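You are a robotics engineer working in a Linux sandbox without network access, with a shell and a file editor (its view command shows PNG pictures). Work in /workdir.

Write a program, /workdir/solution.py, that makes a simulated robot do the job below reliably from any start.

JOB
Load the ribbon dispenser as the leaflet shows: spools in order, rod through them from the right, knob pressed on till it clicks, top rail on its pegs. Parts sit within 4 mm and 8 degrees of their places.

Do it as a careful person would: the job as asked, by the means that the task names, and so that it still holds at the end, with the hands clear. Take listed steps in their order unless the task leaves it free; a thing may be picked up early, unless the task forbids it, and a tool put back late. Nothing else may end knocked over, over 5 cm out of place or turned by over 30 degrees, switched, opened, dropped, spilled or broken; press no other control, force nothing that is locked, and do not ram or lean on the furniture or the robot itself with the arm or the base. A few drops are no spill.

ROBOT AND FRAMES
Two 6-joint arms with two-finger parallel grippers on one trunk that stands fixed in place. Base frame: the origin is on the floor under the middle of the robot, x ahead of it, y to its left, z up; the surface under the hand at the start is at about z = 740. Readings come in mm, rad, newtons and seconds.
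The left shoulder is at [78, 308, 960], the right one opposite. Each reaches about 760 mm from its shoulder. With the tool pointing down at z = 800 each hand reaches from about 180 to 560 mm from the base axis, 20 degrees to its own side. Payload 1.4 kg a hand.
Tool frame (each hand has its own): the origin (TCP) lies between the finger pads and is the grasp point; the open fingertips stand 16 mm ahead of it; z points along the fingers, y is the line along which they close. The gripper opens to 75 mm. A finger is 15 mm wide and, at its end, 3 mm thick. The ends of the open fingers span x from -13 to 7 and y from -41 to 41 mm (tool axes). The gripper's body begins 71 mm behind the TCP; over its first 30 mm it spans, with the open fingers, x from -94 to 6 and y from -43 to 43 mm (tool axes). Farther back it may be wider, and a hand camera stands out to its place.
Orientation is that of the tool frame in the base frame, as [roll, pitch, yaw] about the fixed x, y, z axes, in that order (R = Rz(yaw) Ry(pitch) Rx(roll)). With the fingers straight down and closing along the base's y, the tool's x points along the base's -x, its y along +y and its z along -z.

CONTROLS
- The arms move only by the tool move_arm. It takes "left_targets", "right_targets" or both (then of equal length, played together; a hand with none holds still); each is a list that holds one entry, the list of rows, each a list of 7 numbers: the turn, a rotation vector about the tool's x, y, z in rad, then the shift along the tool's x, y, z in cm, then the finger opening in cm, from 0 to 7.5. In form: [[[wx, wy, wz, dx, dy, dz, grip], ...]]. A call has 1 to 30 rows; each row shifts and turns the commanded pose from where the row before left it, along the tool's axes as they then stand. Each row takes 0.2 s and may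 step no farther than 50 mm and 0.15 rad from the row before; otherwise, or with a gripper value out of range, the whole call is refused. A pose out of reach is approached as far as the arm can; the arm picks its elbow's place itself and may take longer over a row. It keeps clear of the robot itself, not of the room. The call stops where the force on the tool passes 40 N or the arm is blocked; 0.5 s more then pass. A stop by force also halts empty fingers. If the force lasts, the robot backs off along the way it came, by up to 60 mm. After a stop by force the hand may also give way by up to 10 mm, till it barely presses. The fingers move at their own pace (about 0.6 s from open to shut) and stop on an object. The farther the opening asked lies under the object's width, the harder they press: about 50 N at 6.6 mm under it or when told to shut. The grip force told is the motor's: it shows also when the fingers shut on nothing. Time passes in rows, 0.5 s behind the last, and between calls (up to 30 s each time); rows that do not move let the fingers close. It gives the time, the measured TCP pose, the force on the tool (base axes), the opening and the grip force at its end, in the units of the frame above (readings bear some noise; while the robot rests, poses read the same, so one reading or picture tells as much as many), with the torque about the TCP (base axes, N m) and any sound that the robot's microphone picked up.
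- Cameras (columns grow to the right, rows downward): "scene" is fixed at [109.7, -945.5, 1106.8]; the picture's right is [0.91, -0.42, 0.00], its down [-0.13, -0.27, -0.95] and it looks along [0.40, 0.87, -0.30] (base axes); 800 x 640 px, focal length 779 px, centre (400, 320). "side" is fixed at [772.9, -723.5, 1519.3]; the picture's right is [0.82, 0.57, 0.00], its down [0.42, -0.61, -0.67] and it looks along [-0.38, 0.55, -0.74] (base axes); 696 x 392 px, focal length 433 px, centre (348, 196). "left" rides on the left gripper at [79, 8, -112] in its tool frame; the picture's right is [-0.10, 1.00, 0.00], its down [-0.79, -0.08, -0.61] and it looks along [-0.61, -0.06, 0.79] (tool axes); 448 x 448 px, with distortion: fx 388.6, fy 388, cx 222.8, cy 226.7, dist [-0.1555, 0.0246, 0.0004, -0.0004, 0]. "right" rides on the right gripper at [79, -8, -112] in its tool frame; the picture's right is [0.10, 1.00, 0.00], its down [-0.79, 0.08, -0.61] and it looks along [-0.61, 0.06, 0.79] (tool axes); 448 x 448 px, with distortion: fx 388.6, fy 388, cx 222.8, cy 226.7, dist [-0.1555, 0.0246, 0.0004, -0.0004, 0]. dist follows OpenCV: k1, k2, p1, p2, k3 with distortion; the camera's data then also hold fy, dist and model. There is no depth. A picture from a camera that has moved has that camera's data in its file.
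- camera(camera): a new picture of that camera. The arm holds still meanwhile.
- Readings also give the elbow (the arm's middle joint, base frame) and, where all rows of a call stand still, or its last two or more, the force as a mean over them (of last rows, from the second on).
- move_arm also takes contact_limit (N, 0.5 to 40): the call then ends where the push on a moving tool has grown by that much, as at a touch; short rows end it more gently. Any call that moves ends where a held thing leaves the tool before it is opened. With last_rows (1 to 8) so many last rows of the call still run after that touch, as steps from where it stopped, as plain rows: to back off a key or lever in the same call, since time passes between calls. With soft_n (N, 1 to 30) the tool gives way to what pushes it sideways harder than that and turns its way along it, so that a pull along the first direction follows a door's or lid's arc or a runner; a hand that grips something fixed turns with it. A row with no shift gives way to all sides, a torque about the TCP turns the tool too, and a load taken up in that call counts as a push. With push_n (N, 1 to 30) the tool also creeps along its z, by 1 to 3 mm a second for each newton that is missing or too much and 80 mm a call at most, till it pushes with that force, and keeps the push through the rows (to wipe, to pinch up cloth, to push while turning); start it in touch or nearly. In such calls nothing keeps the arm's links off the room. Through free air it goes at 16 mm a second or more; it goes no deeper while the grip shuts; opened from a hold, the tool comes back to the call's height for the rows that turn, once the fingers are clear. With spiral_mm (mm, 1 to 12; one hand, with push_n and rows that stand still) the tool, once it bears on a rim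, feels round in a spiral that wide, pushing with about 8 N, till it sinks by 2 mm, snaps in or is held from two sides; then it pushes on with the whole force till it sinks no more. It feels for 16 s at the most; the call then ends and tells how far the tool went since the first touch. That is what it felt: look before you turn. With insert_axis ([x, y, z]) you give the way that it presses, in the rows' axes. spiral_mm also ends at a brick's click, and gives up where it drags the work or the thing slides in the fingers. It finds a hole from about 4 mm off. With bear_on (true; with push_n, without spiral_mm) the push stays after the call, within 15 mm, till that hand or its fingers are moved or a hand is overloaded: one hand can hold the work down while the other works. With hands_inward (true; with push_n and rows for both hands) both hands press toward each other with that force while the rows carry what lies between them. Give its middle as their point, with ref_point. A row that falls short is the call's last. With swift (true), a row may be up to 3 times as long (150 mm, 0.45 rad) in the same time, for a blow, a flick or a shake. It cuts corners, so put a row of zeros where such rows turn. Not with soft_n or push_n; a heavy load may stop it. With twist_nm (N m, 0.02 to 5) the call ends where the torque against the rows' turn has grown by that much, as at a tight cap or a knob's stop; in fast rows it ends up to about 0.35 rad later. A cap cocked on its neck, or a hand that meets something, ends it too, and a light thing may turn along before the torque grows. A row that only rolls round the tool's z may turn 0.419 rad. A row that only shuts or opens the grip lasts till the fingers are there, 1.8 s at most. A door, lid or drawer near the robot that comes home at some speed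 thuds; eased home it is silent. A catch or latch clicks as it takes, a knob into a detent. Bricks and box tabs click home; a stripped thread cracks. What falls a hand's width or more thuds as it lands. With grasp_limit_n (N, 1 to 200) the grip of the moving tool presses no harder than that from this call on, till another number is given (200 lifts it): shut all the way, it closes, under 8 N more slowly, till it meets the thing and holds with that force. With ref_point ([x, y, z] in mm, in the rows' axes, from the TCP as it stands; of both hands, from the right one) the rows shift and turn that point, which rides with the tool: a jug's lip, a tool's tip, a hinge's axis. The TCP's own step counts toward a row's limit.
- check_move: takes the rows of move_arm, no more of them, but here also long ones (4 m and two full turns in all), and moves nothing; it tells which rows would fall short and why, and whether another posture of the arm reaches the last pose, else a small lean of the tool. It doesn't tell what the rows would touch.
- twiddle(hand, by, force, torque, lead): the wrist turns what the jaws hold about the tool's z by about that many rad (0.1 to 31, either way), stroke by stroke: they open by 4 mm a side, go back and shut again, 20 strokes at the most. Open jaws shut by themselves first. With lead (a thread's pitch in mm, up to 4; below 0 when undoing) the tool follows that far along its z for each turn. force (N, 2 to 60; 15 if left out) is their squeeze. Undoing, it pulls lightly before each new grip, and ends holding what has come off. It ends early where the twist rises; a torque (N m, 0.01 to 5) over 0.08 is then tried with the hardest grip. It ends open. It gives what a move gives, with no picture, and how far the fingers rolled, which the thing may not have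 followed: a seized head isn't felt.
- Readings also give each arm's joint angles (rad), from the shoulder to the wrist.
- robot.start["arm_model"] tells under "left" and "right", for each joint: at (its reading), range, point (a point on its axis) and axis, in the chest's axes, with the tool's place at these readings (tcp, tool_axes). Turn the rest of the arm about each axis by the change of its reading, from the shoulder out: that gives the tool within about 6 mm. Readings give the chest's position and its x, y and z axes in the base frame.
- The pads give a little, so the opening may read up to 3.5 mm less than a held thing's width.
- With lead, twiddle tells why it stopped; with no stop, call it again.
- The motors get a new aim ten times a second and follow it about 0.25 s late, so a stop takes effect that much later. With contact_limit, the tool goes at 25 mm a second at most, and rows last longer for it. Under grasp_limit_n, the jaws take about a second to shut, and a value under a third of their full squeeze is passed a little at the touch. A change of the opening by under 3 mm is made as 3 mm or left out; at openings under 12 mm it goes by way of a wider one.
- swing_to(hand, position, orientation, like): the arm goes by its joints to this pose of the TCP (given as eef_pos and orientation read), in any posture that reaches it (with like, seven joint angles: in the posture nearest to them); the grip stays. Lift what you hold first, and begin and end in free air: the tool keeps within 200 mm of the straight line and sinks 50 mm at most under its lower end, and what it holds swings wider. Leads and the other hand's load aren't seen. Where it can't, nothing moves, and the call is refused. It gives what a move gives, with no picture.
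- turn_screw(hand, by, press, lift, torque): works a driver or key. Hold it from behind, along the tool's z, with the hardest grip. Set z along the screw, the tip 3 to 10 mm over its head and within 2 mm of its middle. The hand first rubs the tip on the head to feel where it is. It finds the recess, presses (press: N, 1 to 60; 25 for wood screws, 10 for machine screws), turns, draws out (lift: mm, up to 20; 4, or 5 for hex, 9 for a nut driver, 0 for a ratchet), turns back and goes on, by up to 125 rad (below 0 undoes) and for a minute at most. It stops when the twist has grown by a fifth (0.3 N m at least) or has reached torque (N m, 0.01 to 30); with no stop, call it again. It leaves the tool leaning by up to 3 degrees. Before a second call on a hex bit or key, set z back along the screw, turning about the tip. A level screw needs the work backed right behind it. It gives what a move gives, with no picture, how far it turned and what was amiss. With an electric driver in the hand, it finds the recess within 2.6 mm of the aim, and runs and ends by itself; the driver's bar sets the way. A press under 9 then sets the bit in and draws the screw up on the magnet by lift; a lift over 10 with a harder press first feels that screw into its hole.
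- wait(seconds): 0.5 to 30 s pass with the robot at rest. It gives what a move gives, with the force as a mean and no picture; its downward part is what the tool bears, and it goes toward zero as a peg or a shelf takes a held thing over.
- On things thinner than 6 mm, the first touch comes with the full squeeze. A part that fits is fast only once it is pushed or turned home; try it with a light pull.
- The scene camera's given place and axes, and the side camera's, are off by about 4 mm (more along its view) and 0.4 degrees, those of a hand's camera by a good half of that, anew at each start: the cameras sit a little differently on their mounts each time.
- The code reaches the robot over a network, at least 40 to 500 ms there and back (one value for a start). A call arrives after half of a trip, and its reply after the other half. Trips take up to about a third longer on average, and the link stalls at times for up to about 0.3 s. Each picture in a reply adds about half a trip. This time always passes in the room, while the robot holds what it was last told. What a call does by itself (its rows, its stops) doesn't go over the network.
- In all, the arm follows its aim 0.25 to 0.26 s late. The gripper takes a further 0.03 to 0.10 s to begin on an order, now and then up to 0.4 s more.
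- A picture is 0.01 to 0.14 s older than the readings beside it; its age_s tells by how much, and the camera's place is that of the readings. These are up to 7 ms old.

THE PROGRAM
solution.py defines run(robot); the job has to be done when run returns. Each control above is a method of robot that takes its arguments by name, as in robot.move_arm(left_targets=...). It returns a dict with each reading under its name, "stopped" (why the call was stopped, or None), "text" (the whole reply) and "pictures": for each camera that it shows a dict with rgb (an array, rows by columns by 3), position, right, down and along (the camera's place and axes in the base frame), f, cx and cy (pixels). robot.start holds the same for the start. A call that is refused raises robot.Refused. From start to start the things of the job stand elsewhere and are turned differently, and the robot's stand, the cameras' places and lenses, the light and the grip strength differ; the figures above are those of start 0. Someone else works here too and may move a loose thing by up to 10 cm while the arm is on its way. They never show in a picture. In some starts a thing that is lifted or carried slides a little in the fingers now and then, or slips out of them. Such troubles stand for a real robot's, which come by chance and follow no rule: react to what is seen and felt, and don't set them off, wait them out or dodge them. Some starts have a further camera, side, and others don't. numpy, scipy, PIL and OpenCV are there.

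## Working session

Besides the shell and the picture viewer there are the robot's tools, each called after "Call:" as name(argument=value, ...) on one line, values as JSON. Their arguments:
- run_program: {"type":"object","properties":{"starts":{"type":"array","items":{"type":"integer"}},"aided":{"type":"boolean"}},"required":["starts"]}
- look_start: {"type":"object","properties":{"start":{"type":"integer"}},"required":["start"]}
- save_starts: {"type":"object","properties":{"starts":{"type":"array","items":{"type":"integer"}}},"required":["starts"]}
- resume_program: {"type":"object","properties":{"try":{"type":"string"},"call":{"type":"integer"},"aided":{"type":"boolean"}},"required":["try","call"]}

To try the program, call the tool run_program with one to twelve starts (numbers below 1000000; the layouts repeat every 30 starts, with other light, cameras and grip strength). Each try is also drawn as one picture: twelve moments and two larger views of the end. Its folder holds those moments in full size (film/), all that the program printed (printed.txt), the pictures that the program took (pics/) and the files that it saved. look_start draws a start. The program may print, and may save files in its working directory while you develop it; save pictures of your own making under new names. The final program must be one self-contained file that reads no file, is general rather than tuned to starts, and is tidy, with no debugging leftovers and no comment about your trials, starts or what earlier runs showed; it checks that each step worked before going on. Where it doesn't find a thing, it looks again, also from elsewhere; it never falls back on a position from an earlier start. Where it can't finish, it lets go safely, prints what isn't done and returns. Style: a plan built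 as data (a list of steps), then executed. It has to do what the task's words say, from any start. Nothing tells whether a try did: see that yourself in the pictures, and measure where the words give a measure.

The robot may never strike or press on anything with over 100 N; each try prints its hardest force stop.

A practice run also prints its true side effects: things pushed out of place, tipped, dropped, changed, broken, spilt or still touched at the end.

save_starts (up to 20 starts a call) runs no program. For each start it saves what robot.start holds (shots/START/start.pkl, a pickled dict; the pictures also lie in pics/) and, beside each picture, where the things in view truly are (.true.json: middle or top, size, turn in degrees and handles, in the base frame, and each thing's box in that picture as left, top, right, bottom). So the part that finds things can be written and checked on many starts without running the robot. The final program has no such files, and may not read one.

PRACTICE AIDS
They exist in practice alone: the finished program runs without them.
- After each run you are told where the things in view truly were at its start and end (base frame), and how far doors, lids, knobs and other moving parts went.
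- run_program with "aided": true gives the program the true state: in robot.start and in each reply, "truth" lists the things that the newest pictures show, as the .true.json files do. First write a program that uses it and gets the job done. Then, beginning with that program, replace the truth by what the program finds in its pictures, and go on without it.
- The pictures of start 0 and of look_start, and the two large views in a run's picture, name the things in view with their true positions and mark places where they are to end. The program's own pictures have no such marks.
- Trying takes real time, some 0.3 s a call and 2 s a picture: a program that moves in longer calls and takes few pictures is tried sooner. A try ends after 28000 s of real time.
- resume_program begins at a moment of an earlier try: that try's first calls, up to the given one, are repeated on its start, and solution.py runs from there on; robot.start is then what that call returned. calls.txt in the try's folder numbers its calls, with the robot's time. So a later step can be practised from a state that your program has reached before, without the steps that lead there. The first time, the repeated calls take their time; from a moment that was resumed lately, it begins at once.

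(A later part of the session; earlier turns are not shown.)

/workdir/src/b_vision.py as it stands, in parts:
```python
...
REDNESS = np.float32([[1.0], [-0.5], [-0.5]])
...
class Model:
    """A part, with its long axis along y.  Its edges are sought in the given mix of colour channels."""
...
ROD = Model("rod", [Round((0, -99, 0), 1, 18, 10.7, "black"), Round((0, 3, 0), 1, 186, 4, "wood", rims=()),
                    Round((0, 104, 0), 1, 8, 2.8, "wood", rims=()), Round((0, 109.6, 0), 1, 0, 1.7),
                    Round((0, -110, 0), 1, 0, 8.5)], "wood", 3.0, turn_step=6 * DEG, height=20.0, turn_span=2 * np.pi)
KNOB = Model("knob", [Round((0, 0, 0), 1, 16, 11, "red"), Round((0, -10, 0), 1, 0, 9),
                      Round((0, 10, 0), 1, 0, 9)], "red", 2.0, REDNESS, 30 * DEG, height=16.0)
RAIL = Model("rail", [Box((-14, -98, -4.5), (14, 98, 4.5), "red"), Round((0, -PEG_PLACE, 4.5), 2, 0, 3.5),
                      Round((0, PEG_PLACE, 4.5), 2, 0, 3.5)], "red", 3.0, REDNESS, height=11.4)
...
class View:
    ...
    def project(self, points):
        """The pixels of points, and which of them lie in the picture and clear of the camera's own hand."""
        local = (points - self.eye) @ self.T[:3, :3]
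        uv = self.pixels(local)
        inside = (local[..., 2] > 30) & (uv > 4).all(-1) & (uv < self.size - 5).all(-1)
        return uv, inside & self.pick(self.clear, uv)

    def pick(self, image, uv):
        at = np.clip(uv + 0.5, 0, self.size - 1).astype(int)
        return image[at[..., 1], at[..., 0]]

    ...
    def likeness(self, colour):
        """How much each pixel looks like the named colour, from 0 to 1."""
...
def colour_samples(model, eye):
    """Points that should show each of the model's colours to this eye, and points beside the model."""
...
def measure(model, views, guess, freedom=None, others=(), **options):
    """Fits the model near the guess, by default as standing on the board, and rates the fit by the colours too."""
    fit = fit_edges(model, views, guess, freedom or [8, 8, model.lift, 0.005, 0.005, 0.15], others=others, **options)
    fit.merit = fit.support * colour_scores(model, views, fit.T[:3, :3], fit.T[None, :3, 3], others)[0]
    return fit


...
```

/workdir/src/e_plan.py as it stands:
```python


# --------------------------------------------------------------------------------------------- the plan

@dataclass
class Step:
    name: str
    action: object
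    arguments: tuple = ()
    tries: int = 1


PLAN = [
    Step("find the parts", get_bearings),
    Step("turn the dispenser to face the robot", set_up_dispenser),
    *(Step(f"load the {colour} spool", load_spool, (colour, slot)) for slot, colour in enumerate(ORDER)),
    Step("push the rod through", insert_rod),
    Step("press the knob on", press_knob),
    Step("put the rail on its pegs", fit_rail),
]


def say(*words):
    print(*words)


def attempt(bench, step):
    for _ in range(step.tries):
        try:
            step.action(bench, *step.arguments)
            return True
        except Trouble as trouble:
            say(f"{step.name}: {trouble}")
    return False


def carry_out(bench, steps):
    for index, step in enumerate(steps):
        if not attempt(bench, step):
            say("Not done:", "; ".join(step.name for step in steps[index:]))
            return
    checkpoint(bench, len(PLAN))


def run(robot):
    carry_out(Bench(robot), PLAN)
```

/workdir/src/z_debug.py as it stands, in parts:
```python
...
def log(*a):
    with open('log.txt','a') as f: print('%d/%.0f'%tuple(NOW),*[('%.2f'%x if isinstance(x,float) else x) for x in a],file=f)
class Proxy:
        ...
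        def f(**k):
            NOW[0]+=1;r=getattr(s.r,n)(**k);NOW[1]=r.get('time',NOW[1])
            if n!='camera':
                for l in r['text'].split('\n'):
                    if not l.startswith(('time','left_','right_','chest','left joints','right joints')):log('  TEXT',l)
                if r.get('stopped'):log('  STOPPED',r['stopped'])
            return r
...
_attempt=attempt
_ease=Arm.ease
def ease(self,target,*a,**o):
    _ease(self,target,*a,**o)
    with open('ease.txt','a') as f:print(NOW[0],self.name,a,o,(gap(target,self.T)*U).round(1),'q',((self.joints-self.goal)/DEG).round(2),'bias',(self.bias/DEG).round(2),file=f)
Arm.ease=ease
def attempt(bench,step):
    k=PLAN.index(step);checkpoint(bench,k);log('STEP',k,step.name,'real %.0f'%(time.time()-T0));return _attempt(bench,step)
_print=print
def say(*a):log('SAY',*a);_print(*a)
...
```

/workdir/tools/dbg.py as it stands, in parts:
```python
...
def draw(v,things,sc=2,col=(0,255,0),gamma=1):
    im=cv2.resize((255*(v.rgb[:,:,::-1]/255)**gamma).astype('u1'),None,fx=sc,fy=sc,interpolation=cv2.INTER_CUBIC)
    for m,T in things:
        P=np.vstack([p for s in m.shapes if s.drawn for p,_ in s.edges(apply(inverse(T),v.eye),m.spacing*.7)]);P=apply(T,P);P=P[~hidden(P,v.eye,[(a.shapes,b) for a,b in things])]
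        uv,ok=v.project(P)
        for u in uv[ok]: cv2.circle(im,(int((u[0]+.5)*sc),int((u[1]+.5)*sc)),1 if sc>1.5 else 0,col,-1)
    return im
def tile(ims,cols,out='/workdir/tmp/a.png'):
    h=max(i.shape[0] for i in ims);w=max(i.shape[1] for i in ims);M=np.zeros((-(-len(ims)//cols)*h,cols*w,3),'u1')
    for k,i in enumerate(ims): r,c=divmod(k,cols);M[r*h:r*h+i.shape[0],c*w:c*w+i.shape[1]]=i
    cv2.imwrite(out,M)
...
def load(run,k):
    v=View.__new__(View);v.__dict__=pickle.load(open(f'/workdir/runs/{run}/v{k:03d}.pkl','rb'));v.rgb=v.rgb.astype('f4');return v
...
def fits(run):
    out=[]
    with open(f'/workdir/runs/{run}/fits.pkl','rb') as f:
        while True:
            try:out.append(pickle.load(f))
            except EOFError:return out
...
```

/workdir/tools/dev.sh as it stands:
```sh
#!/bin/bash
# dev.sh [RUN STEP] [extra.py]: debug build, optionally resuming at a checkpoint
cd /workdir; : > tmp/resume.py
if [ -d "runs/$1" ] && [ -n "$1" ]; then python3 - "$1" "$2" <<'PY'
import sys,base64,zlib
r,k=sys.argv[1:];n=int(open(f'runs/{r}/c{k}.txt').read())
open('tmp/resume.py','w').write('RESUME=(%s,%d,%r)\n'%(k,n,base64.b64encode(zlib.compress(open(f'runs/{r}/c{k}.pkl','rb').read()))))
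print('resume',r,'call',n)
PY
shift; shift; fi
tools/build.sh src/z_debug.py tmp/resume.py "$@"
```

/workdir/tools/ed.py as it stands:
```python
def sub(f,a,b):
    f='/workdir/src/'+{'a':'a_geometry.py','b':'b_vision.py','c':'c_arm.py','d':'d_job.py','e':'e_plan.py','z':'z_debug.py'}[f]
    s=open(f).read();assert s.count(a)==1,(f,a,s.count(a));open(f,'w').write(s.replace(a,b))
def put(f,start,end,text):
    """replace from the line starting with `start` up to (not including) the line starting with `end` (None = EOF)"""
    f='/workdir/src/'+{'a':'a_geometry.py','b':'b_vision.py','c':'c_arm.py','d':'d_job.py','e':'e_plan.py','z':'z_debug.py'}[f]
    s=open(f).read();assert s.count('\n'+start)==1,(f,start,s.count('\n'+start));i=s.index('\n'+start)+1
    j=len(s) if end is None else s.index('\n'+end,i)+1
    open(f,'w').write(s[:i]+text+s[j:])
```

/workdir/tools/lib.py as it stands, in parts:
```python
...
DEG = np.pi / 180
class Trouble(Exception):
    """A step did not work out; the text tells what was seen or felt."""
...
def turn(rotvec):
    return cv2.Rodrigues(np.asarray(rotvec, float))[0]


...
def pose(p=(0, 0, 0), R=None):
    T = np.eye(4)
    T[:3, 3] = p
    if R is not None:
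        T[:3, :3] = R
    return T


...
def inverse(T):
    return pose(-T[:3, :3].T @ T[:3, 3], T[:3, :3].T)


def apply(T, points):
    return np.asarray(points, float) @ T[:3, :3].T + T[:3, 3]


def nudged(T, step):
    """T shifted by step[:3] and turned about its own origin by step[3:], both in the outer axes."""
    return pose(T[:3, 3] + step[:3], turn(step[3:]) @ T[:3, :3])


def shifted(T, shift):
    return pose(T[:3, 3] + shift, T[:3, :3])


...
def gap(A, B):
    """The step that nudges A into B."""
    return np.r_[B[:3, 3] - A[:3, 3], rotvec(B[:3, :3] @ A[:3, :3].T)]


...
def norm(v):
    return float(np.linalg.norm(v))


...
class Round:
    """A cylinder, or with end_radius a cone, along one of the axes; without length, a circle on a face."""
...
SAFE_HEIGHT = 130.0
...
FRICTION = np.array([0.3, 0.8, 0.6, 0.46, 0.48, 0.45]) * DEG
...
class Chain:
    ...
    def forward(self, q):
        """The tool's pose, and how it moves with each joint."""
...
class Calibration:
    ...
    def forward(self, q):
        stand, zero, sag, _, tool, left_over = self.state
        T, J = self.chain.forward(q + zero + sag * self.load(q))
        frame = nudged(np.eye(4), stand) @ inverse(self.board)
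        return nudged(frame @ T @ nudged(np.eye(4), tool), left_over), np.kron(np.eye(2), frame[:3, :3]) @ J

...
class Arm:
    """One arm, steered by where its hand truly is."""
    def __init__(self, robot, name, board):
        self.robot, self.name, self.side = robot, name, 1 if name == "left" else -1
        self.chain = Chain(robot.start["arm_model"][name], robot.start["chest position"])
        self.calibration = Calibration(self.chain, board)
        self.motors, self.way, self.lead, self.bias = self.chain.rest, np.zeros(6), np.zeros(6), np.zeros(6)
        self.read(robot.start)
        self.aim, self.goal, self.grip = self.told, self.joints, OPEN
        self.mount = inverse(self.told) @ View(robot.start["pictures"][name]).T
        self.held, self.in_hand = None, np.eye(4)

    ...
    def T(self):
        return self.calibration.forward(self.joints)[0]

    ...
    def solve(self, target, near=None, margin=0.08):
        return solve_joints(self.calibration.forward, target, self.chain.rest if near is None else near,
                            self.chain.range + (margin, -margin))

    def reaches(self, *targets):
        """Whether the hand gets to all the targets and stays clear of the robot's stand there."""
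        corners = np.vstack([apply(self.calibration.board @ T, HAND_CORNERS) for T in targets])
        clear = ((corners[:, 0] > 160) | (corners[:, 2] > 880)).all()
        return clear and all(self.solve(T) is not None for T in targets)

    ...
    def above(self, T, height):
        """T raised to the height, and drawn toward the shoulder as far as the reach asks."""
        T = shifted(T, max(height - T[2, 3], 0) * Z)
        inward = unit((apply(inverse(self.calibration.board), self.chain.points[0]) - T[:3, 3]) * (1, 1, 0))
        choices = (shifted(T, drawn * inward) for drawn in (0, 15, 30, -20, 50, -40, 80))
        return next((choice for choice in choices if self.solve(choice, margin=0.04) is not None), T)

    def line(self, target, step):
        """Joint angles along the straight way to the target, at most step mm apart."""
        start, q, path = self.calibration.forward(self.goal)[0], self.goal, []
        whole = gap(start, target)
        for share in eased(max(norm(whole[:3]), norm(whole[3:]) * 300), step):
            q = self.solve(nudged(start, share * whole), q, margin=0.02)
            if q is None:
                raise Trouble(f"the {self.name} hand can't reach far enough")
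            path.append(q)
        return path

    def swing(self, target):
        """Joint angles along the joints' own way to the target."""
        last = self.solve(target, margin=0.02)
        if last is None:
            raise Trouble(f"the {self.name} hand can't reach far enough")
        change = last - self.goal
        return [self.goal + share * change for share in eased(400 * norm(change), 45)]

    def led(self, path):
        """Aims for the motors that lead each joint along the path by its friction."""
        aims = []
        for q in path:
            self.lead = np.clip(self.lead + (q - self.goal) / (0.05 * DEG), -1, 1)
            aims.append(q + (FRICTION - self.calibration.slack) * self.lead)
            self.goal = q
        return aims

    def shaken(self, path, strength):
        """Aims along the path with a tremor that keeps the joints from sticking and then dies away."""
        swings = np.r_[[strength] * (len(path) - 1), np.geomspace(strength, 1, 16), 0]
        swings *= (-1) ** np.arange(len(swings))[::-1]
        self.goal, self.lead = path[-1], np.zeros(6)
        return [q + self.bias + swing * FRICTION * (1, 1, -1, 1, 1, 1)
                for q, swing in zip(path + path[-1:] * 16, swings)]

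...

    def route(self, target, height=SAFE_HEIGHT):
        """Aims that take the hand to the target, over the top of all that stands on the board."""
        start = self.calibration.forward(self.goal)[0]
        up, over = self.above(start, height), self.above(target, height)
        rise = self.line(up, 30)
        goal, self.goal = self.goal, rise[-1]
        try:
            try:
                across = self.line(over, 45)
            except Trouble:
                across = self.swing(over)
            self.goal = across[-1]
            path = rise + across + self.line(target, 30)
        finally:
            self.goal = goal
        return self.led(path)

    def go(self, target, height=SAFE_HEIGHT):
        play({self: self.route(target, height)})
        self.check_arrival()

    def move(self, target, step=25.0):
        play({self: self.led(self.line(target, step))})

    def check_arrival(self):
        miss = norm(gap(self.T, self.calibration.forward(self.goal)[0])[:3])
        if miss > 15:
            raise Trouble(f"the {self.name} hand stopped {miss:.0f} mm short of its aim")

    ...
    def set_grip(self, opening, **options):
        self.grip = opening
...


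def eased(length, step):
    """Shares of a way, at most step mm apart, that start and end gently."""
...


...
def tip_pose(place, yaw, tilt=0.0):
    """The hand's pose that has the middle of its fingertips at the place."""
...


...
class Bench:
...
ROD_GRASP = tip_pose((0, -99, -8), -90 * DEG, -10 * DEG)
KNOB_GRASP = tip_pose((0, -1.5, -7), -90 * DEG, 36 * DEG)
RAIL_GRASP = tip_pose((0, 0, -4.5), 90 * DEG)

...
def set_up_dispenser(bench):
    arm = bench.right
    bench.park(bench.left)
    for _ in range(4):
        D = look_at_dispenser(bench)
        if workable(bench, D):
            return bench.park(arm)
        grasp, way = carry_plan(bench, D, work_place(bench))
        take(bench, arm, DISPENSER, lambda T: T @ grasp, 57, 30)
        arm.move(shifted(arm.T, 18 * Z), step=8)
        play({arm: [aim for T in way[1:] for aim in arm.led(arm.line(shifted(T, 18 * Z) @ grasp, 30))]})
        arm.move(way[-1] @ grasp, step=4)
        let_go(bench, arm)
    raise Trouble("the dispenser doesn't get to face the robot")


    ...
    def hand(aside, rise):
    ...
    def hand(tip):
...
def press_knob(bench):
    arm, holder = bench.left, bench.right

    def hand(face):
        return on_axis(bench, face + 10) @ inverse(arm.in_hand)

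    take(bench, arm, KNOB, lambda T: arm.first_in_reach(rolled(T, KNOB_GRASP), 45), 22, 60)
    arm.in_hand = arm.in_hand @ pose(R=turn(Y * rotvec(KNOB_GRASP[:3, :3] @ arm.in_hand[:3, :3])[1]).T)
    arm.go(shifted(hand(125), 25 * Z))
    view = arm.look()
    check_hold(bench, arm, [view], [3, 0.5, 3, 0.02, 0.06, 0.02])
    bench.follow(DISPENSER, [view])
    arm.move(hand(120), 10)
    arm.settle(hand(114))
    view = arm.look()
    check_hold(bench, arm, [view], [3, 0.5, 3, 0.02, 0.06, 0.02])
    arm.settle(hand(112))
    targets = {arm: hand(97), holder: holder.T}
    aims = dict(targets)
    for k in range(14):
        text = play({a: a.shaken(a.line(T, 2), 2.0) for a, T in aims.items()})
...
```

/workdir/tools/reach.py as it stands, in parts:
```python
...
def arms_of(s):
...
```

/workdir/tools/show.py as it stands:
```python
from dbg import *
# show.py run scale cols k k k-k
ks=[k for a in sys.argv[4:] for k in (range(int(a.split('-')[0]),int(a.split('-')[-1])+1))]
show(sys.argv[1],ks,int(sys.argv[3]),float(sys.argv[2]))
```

Call:
resume_program(try="017_start0", call=214)

```text
start 0: the program ran to its end; ended at 687 s after 46 calls; force stops 0; side effects: disp rod is still touched; picture: runs/018_start0/film.png
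truly, at the start (base frame, mm): ribbon dispenser middle [433.0, -196.0, 789.0], turned 86.0 degrees; red satin spool middle [499.0, 106.0, 774.0], turned -115.0 degrees; black satin spool middle [409.0, 50.0, 774.0], turned -114.0 degrees; pink satin spool middle [498.0, -6.0, 774.0], turned -113.0 degrees; green satin spool middle [499.0, 162.0, 774.0], turned -116.0 degrees; white satin spool middle [409.0, 106.0, 774.0], turned -115.0 degrees; blue satin spool middle [499.0, 50.0, 774.0], turned -114.0 degrees; spool rod middle [513.0, -413.0, 766.0], turned -180.0 degrees; red top rail middle [303.0, -413.0, 757.0], turned -90.0 degrees; red end knob middle [309.0, 27.0, 763.0], turned -90.0 degrees; grey project board middle [403.0, -173.0, 753.0], turned -90.0 degrees; yellow satin spool middle [409.0, 162.0, 774.0], turned -116.0 degrees; ribbon dispenser leaflet middle [732.0, -259.0, 873.0], turned -78.0 degrees
truly, at the end (base frame, mm): ribbon dispenser middle [375.0, -100.0, 789.0], turned -90.0 degrees; red satin spool middle [375.0, -33.0, 786.0], turned -15.0 degrees; black satin spool middle [375.0, -59.0, 786.0], turned 0.0 degrees; pink satin spool middle [375.0, -86.0, 786.0], turned 0.0 degrees; green satin spool middle [375.0, -114.0, 786.0], turned 0.0 degrees; white satin spool middle [375.0, -141.0, 786.0], turned 0.0 degrees; blue satin spool middle [375.0, -168.0, 786.0], turned 0.0 degrees; spool rod middle [376.0, -105.0, 787.0], turned -3.0 degrees; red top rail middle [303.0, -413.0, 757.0], turned -90.0 degrees; red end knob middle [309.0, 27.0, 763.0], turned -91.0 degrees; grey project board middle [403.0, -173.0, 753.0], turned -90.0 degrees; yellow satin spool middle [409.0, 162.0, 774.0], turned -5.0 degrees; ribbon dispenser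 leaflet middle [732.0, -259.0, 873.0], turned -78.0 degrees
press the knob on: the knob doesn't show between the fingers
Not done: press the knob on; put the rail on its pegs
```

```bash
cd /workdir; cut -c1-170 runs/018_start0/log.txt; cd tools; python3 show.py 018_start0 1 4 2-4 9-11
```

```text
214/0 STEP 8 push the rod through real 386
218/574  look 0 right True [-0.7  0.6 -1.8  0.1  0.2 -0. ] creep 0.1 at [ 101. -348.   85.] grip 74.60
218/574   fit rod [ 0.1 -0.4 -0.6  0.  -0.  -0.2] sup 0.76 merit 0.51 n 86
223/587  look 1 right True [ 0.2 -0.6  0.5 -0.  -0.1  0. ] creep 0.1 at [ 109. -343.   27.] grip 74.60
223/587   fit rod [-0.2  0.1  0.5 -0.   0.   0. ] sup 0.73 merit 0.51 n 84
230/607  look 2 right True [ 1.1 -0.9 -0.5 -0.2 -0.2 -0. ] creep 0.3 at [ -27. -257.   47.] grip 20.80
232/609  look 3 left True [ -2.6   2.9 -10.3   1.    0.4  -0.1] creep 9.7 at [-93.   3. 145.] grip 74.90
233/609  scene 4
233/609   fit rod [ 0.1  0.1 -0.9 -0.1 -0.  -0.1] sup 0.76 merit 0.69 n 348
233/609   fit dispenser [ 0.3  0.3  0.1 -0.   0.  -0. ] sup 0.84 merit 0.32 n 190
236/625 rod -70 [  0.24 -70.47  40.6 ] [  -0.26 -281.47   40.74] [0.2 0.1 0.5]
238/627  look 5 left True [ 0.4  0.1 -0.  -0.   0.1  0.1] creep 0.7 at [-49. 173. 122.] grip 74.90
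238/627   fit dispenser [ 0.2 -0.5 -0.  -0.1 -0.1  0.1] sup 0.81 merit 0.24 n 238
240/637 rod -10 [  0.77 -10.56  40.53] [   0.01 -221.55   40.76] [-0.1  0.8 -0.7]
242/638  look 6 left True [ 0.2  0.4 -0.2  0.   0.   0. ] creep 0.5 at [-49. 173. 121.] grip 74.90
242/638   fit dispenser [ 0.  -0.  -0.  -0.1 -0.1  0. ] sup 0.83 merit 0.22 n 237
244/650 rod 60 [ 0.26 59.59 41.74] [   0.12 -151.41   41.66] [-1.2  0.4  0. ]
246/651  look 7 left True [ 0.2  0.2 -0.2 -0.   0.1 -0. ] creep 0.3 at [-49. 173. 121.] grip 74.90
246/651   fit dispenser [ 0.1  0.  -0.  -0.1 -0.1 -0. ] sup 0.78 merit 0.21 n 236
247/659 rod 95 [ 0.31 93.96 39.13] [  -0.46 -117.04   40.17] [ 1.5 -0.3  0. ]
249/660  look 8 left True [ 0.1  0.2 -0.2  0.   0.   0. ] creep 0.2 at [-49. 174. 121.] grip 74.90
249/660   fit dispenser [-0.  -0.1 -0.  -0.1 -0.1  0. ] sup 0.84 merit 0.19 n 236
250/666 rod 108 [  1.22 106.22  38.56] [  -0.29 -104.77   40.04] [-0.6  0.6  0.1]
252/667  look 9 left True [ 0.3  0.1 -0.2  0.   0.   0. ] creep 0.4 at [-49. 174. 121.] grip 74.90
252/667   fit dispenser [-0.1  0.  -0.  -0.1 -0.  -0. ] sup 0.82 merit 0.21 n 234
252/667 STEP 9 press the knob on real 497
255/673  look 10 left True [ 1.2  0.8  0.  -0.1 -0.   0.2] creep 0.5 at [-95. 233.  86.] grip 74.90
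255/673   fit knob [-0.1 -1.4 -0.9 -0.   0.   2.4] sup 0.68 merit 0.67 n 95
260/686  look 11 left True [-0.1 -0.6  0.2 -0.1 -0.  -0. ] creep 0.2 at [-95. 206.  23.] grip 74.90
260/686   fit knob [-0.  -0.7  0.3 -0.   0.   0.1] sup 0.48 merit 0.00 n 94
260/686 SAY press the knob on: the knob doesn't show between the fingers
260/686 SAY Not done: press the knob on; put the rail on its pegs
260/686 END real 525
```

View /workdir/tmp/a.png

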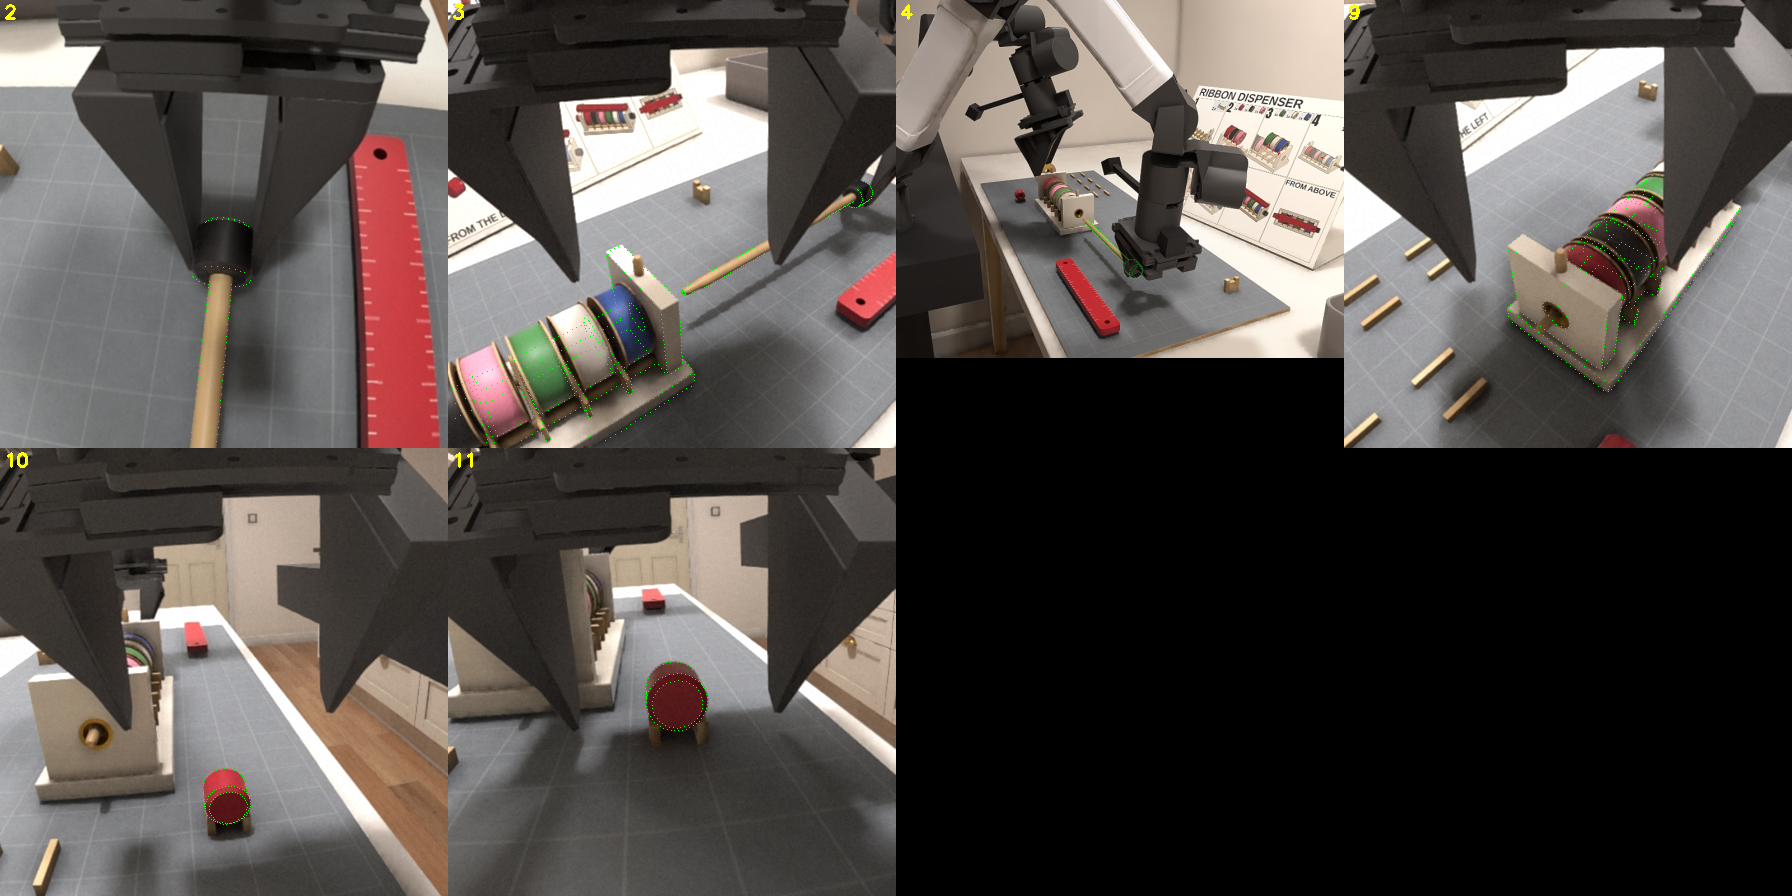

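```bash
cd /workdir/tools; python3 - <<'EOF'
from dbg import *
run='018_start0';F=fits(run);v=load(run,11);T=F[-1][2]
print(np.exp(v.grey))
for c,p in colour_samples(KNOB,apply(inverse(T),v.eye)).items():
    uv,ok=v.project(apply(T,p));print(c,len(p),ok.mean(),v.pick(v.likeness('red'),uv).mean(),v.pick(v.rgb,uv).mean(0))
print([len(x) for x in KNOB.surface])
ims=[]
for k in(10,11):
    v=load(run,k);T=[f[2] for f in F if k in f[1]][-1];u=v.project(T[None,:3,3])[0][0].astype(int)*5
    ims.append(draw(v,[(KNOB,T)],5,gamma=.6)[u[1]-220:u[1]+220,u[0]-220:u[0]+220][::-1,::-1])
v=load(run,9);u=v.project(np.array([[-29,175,40.]]))[0][0].astype(int)*5;ims.append(draw(v,[],5,gamma=.8)[u[1]-220:u[1]+220,u[0]-220:u[0]+220][::-1,::-1])
v=load(run,3);T=[f[2] for f in F if 3 in f[1] and f[0]=='rod'][-1];u=v.project(apply(T,[[0,100,0]]))[0][0].astype(int)*5;ims.append(draw(v,[(ROD,T)],5,gamma=.8)[u[1]-220:u[1]+220,u[0]-220:u[0]+220][::-1,::-1])
tile(ims,4)
EOF
```

```text
[183.8  183.27 185.71]
None 45 1.0 0.025131062 [120.56 118.73 120.04]
[68, 68, 68]
```

View /workdir/tmp/a.png

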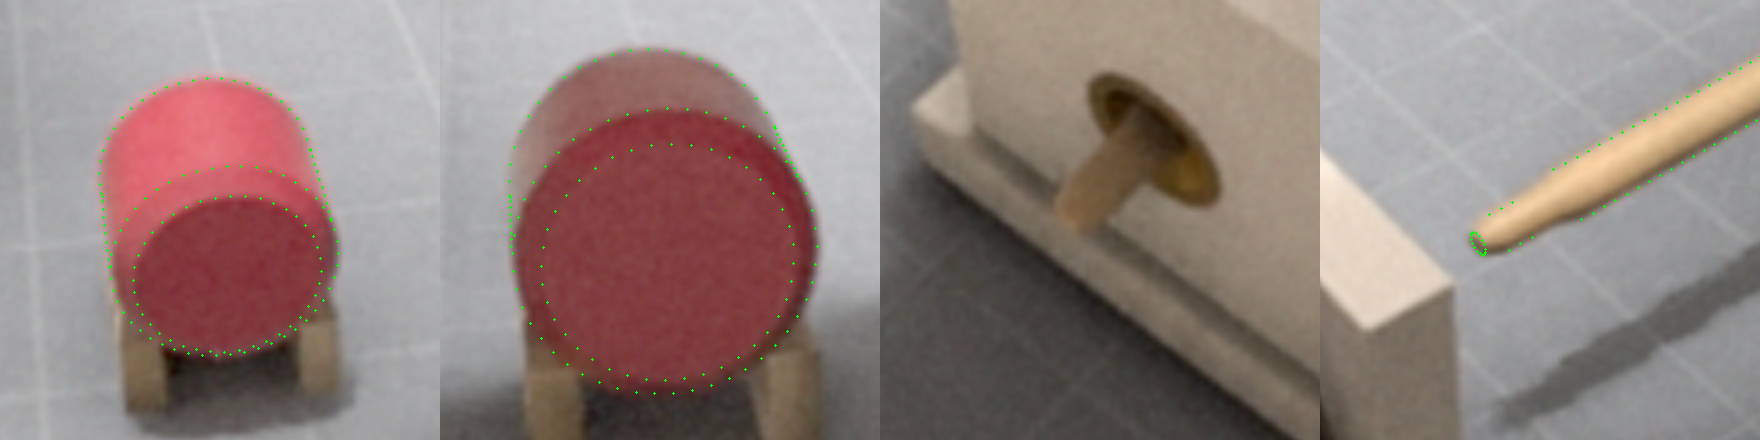

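```bash
cd /workdir/tools; python3 - <<'EOF'
from ed import *
sub('b','''KNOB = Model("knob", [Round((0, 0, 0), 1, 16, 11, "red"), Round((0, -10, 0), 1, 0, 9),
                      Round((0, 10, 0), 1, 0, 9)], "red", 2.0, REDNESS, 30 * DEG, height=16.0)
''','''KNOB = Model("knob", [Round((0, 0, 0), 1, 16, 11, "red"), Round((0, -10, 0), 1, 0, 9, "red"),
                      Round((0, 10, 0), 1, 0, 9, "red")], "red", 2.0, REDNESS, 30 * DEG, height=16.5)
''')
put('c','    def led(self, path):','    def shaken(','''    def led(self, path):
        """Aims for the motors that lead each joint along the path by its friction, and then relax."""
        aims, lead = [], np.zeros(6)
        for q in path + path[-1:]:
            lead = np.clip(lead + (q - self.goal) / (0.05 * DEG), -1, 1)
            aims.append(q + self.bias + (FRICTION - self.calibration.slack) * lead)
            self.goal = q
        return aims + [self.goal + self.bias]

''')
sub('c','self.goal, self.lead = path[-1], np.zeros(6)','self.goal = path[-1]')
sub('c','self.motors, self.way, self.lead, self.bias = self.chain.rest, np.zeros(6), np.zeros(6), np.zeros(6)','self.motors, self.way, self.bias = self.chain.rest, np.zeros(6), np.zeros(6)')
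put('c','    def line(self, target, step):','    def swing(','''    def line(self, target, step, q=None):
        """Joint angles along the straight way to the target, at most step mm apart; from q or the last goal."""
        q = self.goal if q is None else q
        start, path = self.calibration.forward(q)[0], []
        whole = gap(start, target)
        for share in eased(max(norm(whole[:3]), norm(whole[3:]) * 300), step):
            q = self.solve(nudged(start, share * whole), q, margin=0.02)
            if q is None:
                raise Trouble(f"the {self.name} hand can't reach far enough")
            path.append(q)
        return path

''')
put('c','    def swing(self, target):','    def led(','''    def swing(self, target, q):
        """Joint angles along the joints' own way from q to the target."""
        last = self.solve(target, margin=0.02)
        if last is None:
            raise Trouble(f"the {self.name} hand can't reach far enough")
        return [q + share * (last - q) for share in eased(400 * norm(last - q), 45)]

''')
put('c','    def route(self','    def go(','''    def route(self, target, height=SAFE_HEIGHT):
        """Aims that take the hand to the target, over the top of all that stands on the board."""
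        path = self.line(self.above(self.calibration.forward(self.goal)[0], height), 30)
        over = self.above(target, height)
        try:
            path += self.line(over, 45, path[-1])
        except Trouble:
            path += self.swing(over, path[-1])
        return self.led(path + self.line(target, 30, path[-1]))

''')
put('c','    def move(self, target','    def check_arrival(','''    def move(self, *targets, step=25.0):
        """Goes straight from one target to the next."""
        path = [self.goal]
        for target in targets:
            path += self.line(target, step, path[-1])
        play({self: self.led(path[1:])})

''')
sub('d','''        play({arm: [aim for T in way[1:] for aim in arm.led(arm.line(shifted(T, 18 * Z) @ grasp, 30))]})
''','''        arm.move(*(shifted(T, 18 * Z) @ grasp for T in way[1:]), step=30)
''')
sub('d','arm.move(hand(120), 10)','arm.move(hand(120), step=10)')
sub('z',"_ease=Arm.ease\n",'''_ease=Arm.ease
_play=play
def play(aims,**o):
    t=_play(aims,**o)
    with open('moves.txt','a') as f:
        for a in aims:print(NOW[0],a.name,len(aims[a]),(gap(a.calibration.forward(a.goal)[0],a.T)*U).round(1),'F',a.force,file=f)
    return t
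''')
EOF
cd ..; tools/dev.sh 018_start0 9
```

```text
resume 018_start0 call 252
```

Call:
resume_program(try="018_start0", call=252)

```text
start 0: the program ran to its end; ended at 690 s after 11 calls; force stops 0; side effects: disp rod is still touched; disp knob is still touched; picture: runs/019_start0/film.png
truly, at the start (base frame, mm): ribbon dispenser middle [433.0, -196.0, 789.0], turned 86.0 degrees; red satin spool middle [499.0, 106.0, 774.0], turned -115.0 degrees; black satin spool middle [409.0, 50.0, 774.0], turned -114.0 degrees; pink satin spool middle [498.0, -6.0, 774.0], turned -113.0 degrees; green satin spool middle [499.0, 162.0, 774.0], turned -116.0 degrees; white satin spool middle [409.0, 106.0, 774.0], turned -115.0 degrees; blue satin spool middle [499.0, 50.0, 774.0], turned -114.0 degrees; spool rod middle [513.0, -413.0, 766.0], turned -180.0 degrees; red top rail middle [303.0, -413.0, 757.0], turned -90.0 degrees; red end knob middle [309.0, 27.0, 763.0], turned -90.0 degrees; grey project board middle [403.0, -173.0, 753.0], turned -90.0 degrees; yellow satin spool middle [409.0, 162.0, 774.0], turned -116.0 degrees; ribbon dispenser leaflet middle [732.0, -259.0, 873.0], turned -78.0 degrees
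truly, at the end (base frame, mm): ribbon dispenser middle [376.0, -91.0, 790.0], turned -90.0 degrees; red satin spool middle [376.0, -23.0, 786.0], turned -11.0 degrees; black satin spool middle [376.0, -50.0, 787.0], turned -18.0 degrees; pink satin spool middle [376.0, -79.0, 787.0], turned -47.0 degrees; green satin spool middle [376.0, -106.0, 787.0], turned -3.0 degrees; white satin spool middle [376.0, -132.0, 788.0], turned -90.0 degrees; blue satin spool middle [376.0, -158.0, 788.0], turned -94.0 degrees; spool rod middle [376.0, -106.0, 788.0], turned 5.0 degrees; red top rail middle [300.0, -378.0, 757.0], turned -91.0 degrees; red end knob middle [376.0, 35.0, 812.0], turned 159.0 degrees; grey project board middle [405.0, -140.0, 753.0], turned -91.0 degrees; ribbon dispenser leaflet middle [732.0, -259.0, 873.0], turned -78.0 degrees
press the knob on: the knob doesn't show in the hand
Not done: press the knob on; put the rail on its pegs
```

```bash
cd /workdir; cut -c1-170 runs/019_start0/log.txt; cat runs/019_start0/moves.txt; tail -12 runs/019_start0/calls.txt; cd tools; python3 show.py 019_start0 1.2 3 0-2
```

```text
252/0 STEP 9 press the knob on real 118
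255/673  look 0 left True [ 0.   0.1 -0.3 -0.1  0.   0.1] creep 0.1 at [-94. 231.  89.] grip 74.90
255/673   fit knob [-0.1 -1.3 -0.9 -0.   0.   2.3] sup 0.69 merit 0.68 n 95
259/682  look 1 left True [ 0.2 -0.6  0.5  0.  -0.  -0. ] creep 0.1 at [-95. 205.  24.] grip 74.90
259/682   fit knob [ 0.1 -0.4  0.4  0.  -0.   0. ] sup 0.55 merit 0.51 n 94
263/690  look 2 left True [-4.8 -7.  -0.2 -0.  -0.   1.3] creep 0.4 at [-33. 206.  73.] grip 20.80
263/690   fit knob [-0.1  0.4  0.4 -0.5 -0.  -0. ] sup 0.24 merit 0.20 n 50
263/690 SAY press the knob on: the knob doesn't show in the hand
263/690 SAY Not done: press the knob on; put the rail on its pegs
263/690 END real 152
253 left 16 [ 0.1 -0.8  0.9 -0.1 -0.   0.1] F [ 1.  -0.8  0.3]
256 left 6 [ 2.3 -0.7  2.2 -0.3 -0.5  0.4] F [1.6 0.3 0.2]
257 left 19 [ 0.9 -0.2  1.4 -0.2 -0.2  0.1] F [-0.5  0.8 -0.5]
261 left 14 [-0.2 -1.4  1.2  0.2 -0.2 -0.2] F [-1.2  1.3  0.3]
252 667.6 s camera
253 671.9 s move_arm
254 673.2 s wait
255 673.6 s camera
256 676.2 s move_arm
257 680.9 s move_arm
258 682.2 s wait
259 682.6 s camera
260 684.7 s move_arm
261 688.4 s move_arm
262 689.8 s wait
263 690.1 s camera
```

View /workdir/tmp/a.png

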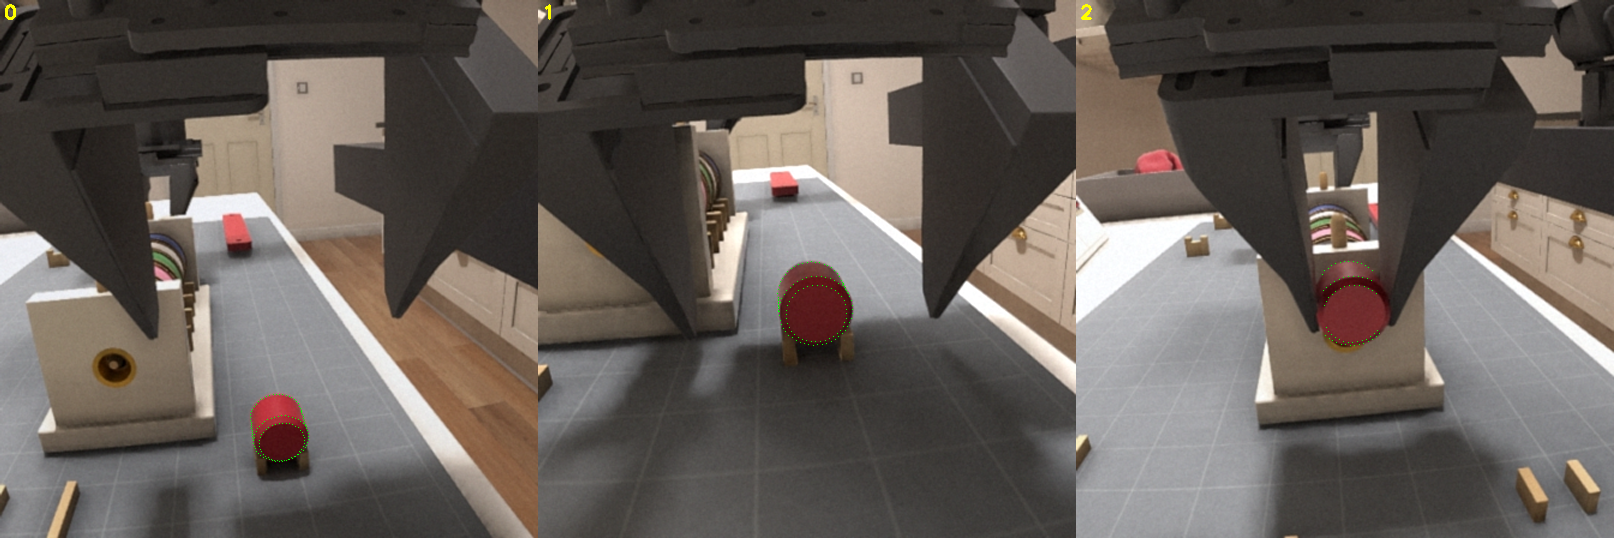

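View /workdir/runs/019_start0/film.png

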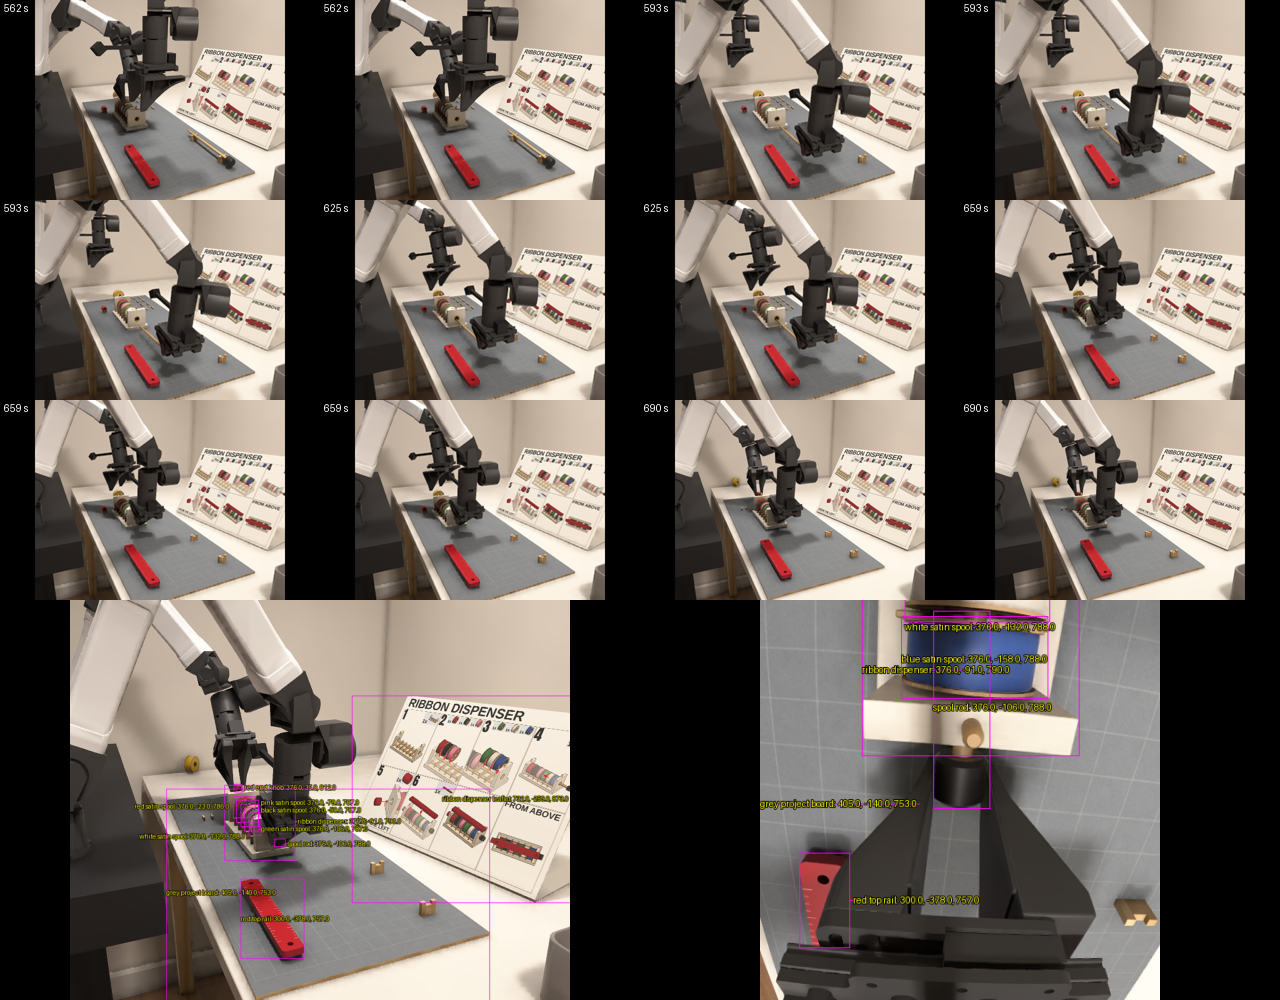

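```bash
cd /workdir/tools; cat > t_knob.py <<'EOF'
from reach import *
A=[arms_of(s) for s in range(30)]
for tilt in(10,0,-10,-20):
    g=tip_pose((0,1,-3.5),90*DEG,tilt*DEG);o=[]
    for p in((-95,200,17),(-95,200,90),(-30,185,41),(-100,100,41),(-60,140,41)):
        o.append([sum(a['left'].reaches(pose(p)@pose(R=turn(-Y*l*DEG))@g) for a,B,_ in A) for l in(0,10,-10)])
    print(tilt,o)
ims=[]
for run,k,P in(('018_start0',11,(-95,200,8)),('018_start0',10,(-95,200,8)),('019_start0',2,(-95-8,200+25,4)),('018_start0',9,(-95,200,8)),('018_start0',3,(-100,-160,6)),('017_start0',8,(-100,-240,6))):
    v=load(run,k);u=np.clip(v.project(np.array([P],float))[0][0].astype(int),55,v.size-55)*4;im=draw(v,[],4,gamma=.6)
    if 'k' and P[1]==200:
        for z in(0,5,10,15):
            for x in(-11,11):
                uv=v.project(np.array([[-95+x,210,z]],float))[0][0];cv2.circle(im,tuple(((uv+.5)*4).astype(int).tolist()),2,(0,255,0),-1)
    im=im[u[1]-220:u[1]+220,u[0]-220:u[0]+220];ims.append(im[::-1,::-1] if v.tag!='scene' else im)
tile(ims,3)
EOF
python3 t_knob.py
```

```text
10 [[8, 6, 8], [8, 6, 8], [8, 8, 9], [0, 0, 0], [0, 0, 3]]
0 [[9, 8, 10], [9, 8, 10], [10, 9, 14], [0, 0, 0], [6, 4, 8]]
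-10 [[14, 11, 15], [14, 11, 15], [15, 14, 18], [2, 0, 3], [8, 8, 9]]
-20 [[15, 14, 21], [15, 15, 21], [21, 18, 22], [6, 4, 8], [9, 9, 10]]
```

View /workdir/tmp/a.png

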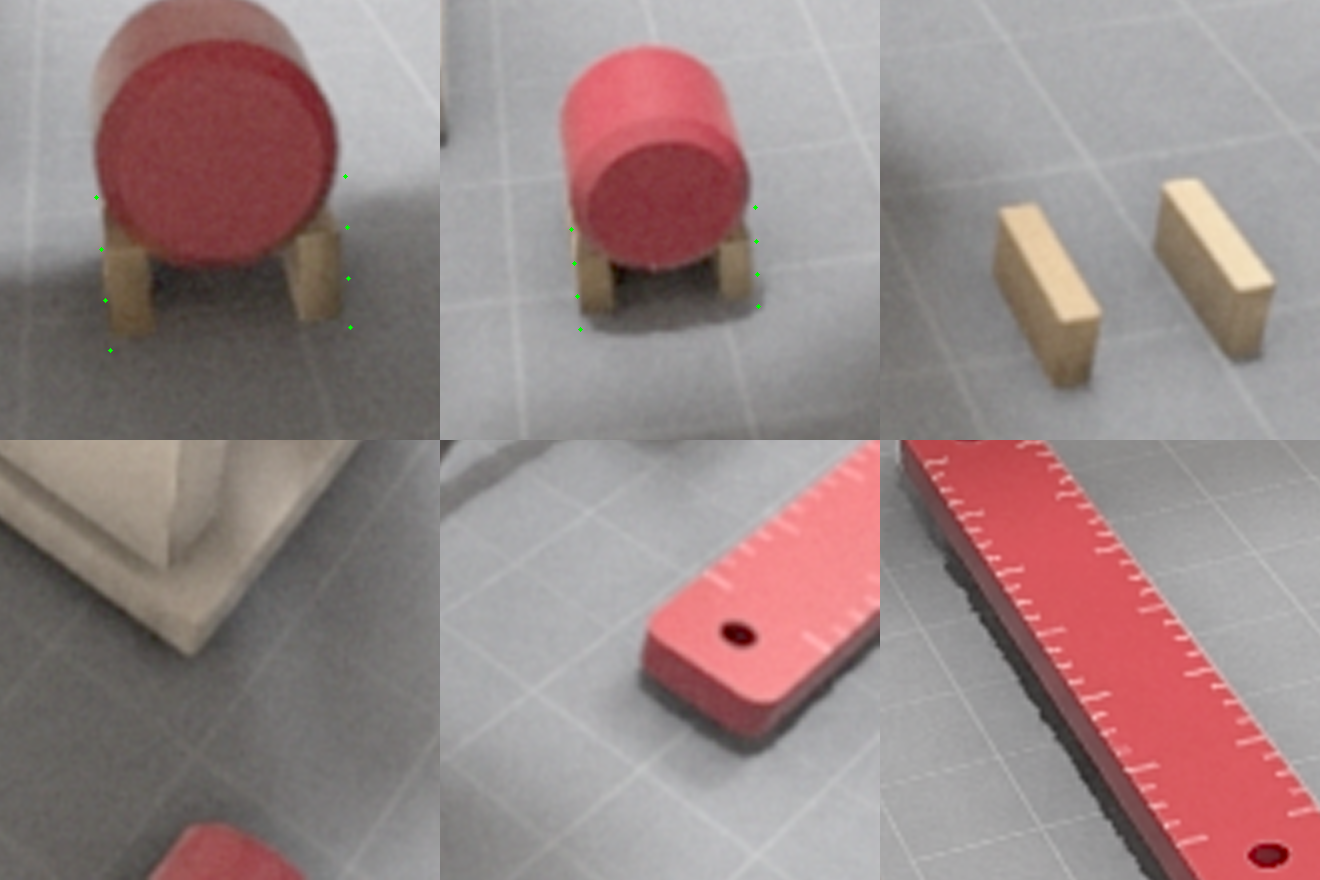

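```bash
cd /workdir/tools; python3 - <<'EOF'
from ed import *
sub('b','''KNOB = Model("knob", [Round((0, 0, 0), 1, 16, 11, "red"), Round((0, -10, 0), 1, 0, 9, "red"),
                      Round((0, 10, 0), 1, 0, 9, "red")], "red", 2.0, REDNESS, 30 * DEG, height=16.5)
''','''KNOB = Model("knob", [Round((0, 0, 0), 1, 17.5, 11, "red"), Round((0, -10, 0), 1, 0, 7.5, "red", drawn=False),
                      Round((0, 10, 0), 1, 0, 7.5, "red", drawn=False)], "red", 2.0, REDNESS, 30 * DEG, height=16.5)
''')
sub('d','KNOB_GRASP = tip_pose((0, -1.5, -7), -90 * DEG, 36 * DEG)','KNOB_GRASP = tip_pose((0, -0.5, -3), -90 * DEG, 30 * DEG)')
sub('d','RAIL_GRASP = tip_pose((0, 0, -4.5), 90 * DEG)','RAIL_GRASP = tip_pose((0, 0, -4), 90 * DEG)')
sub('d','''KNOB_GRASP), 45), 22, 60)
''','''KNOB_GRASP), 45), 22, 12)
    arm.move(shifted(arm.T, 20 * Z), step=8)
    log("soft", arm.opening)
    arm.set_grip(0, grasp_limit_n=60)
''')
EOF
python3 - <<'EOF'
from dbg import *
for run,ks in(('019_start0',[0]),('019_start0',[1]),('019_start0',[2]),('017_start0',list(range(9)))):
    T=[f[2] for f in fits(run) if ks[0] in f[1] and f[0]=='knob'][-1];f=measure(KNOB,[load(run,k) for k in ks],T);print(gap(T,f.T)*U,f.support,f.merit,f.points)
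EOF
cd ..; tools/dev.sh 017_start0 8
```

```text
[-0.05 -0.37 -0.26 -0.01  0.    0.16] 0.6947368421052632 0.6757960533984945 95
[-0.    0.03  0.01  0.   -0.    0.02] 0.5531914893617021 0.5092409481745338 94
[ 0.33  3.89  1.   -0.01  0.   -2.52] 0.2553191489361702 0.13108257063707168 47
[-0.01  0.   -0.   -0.    0.    2.01] 0.6936708860759494 0.5563050840086338 395
resume 017_start0 call 214
```

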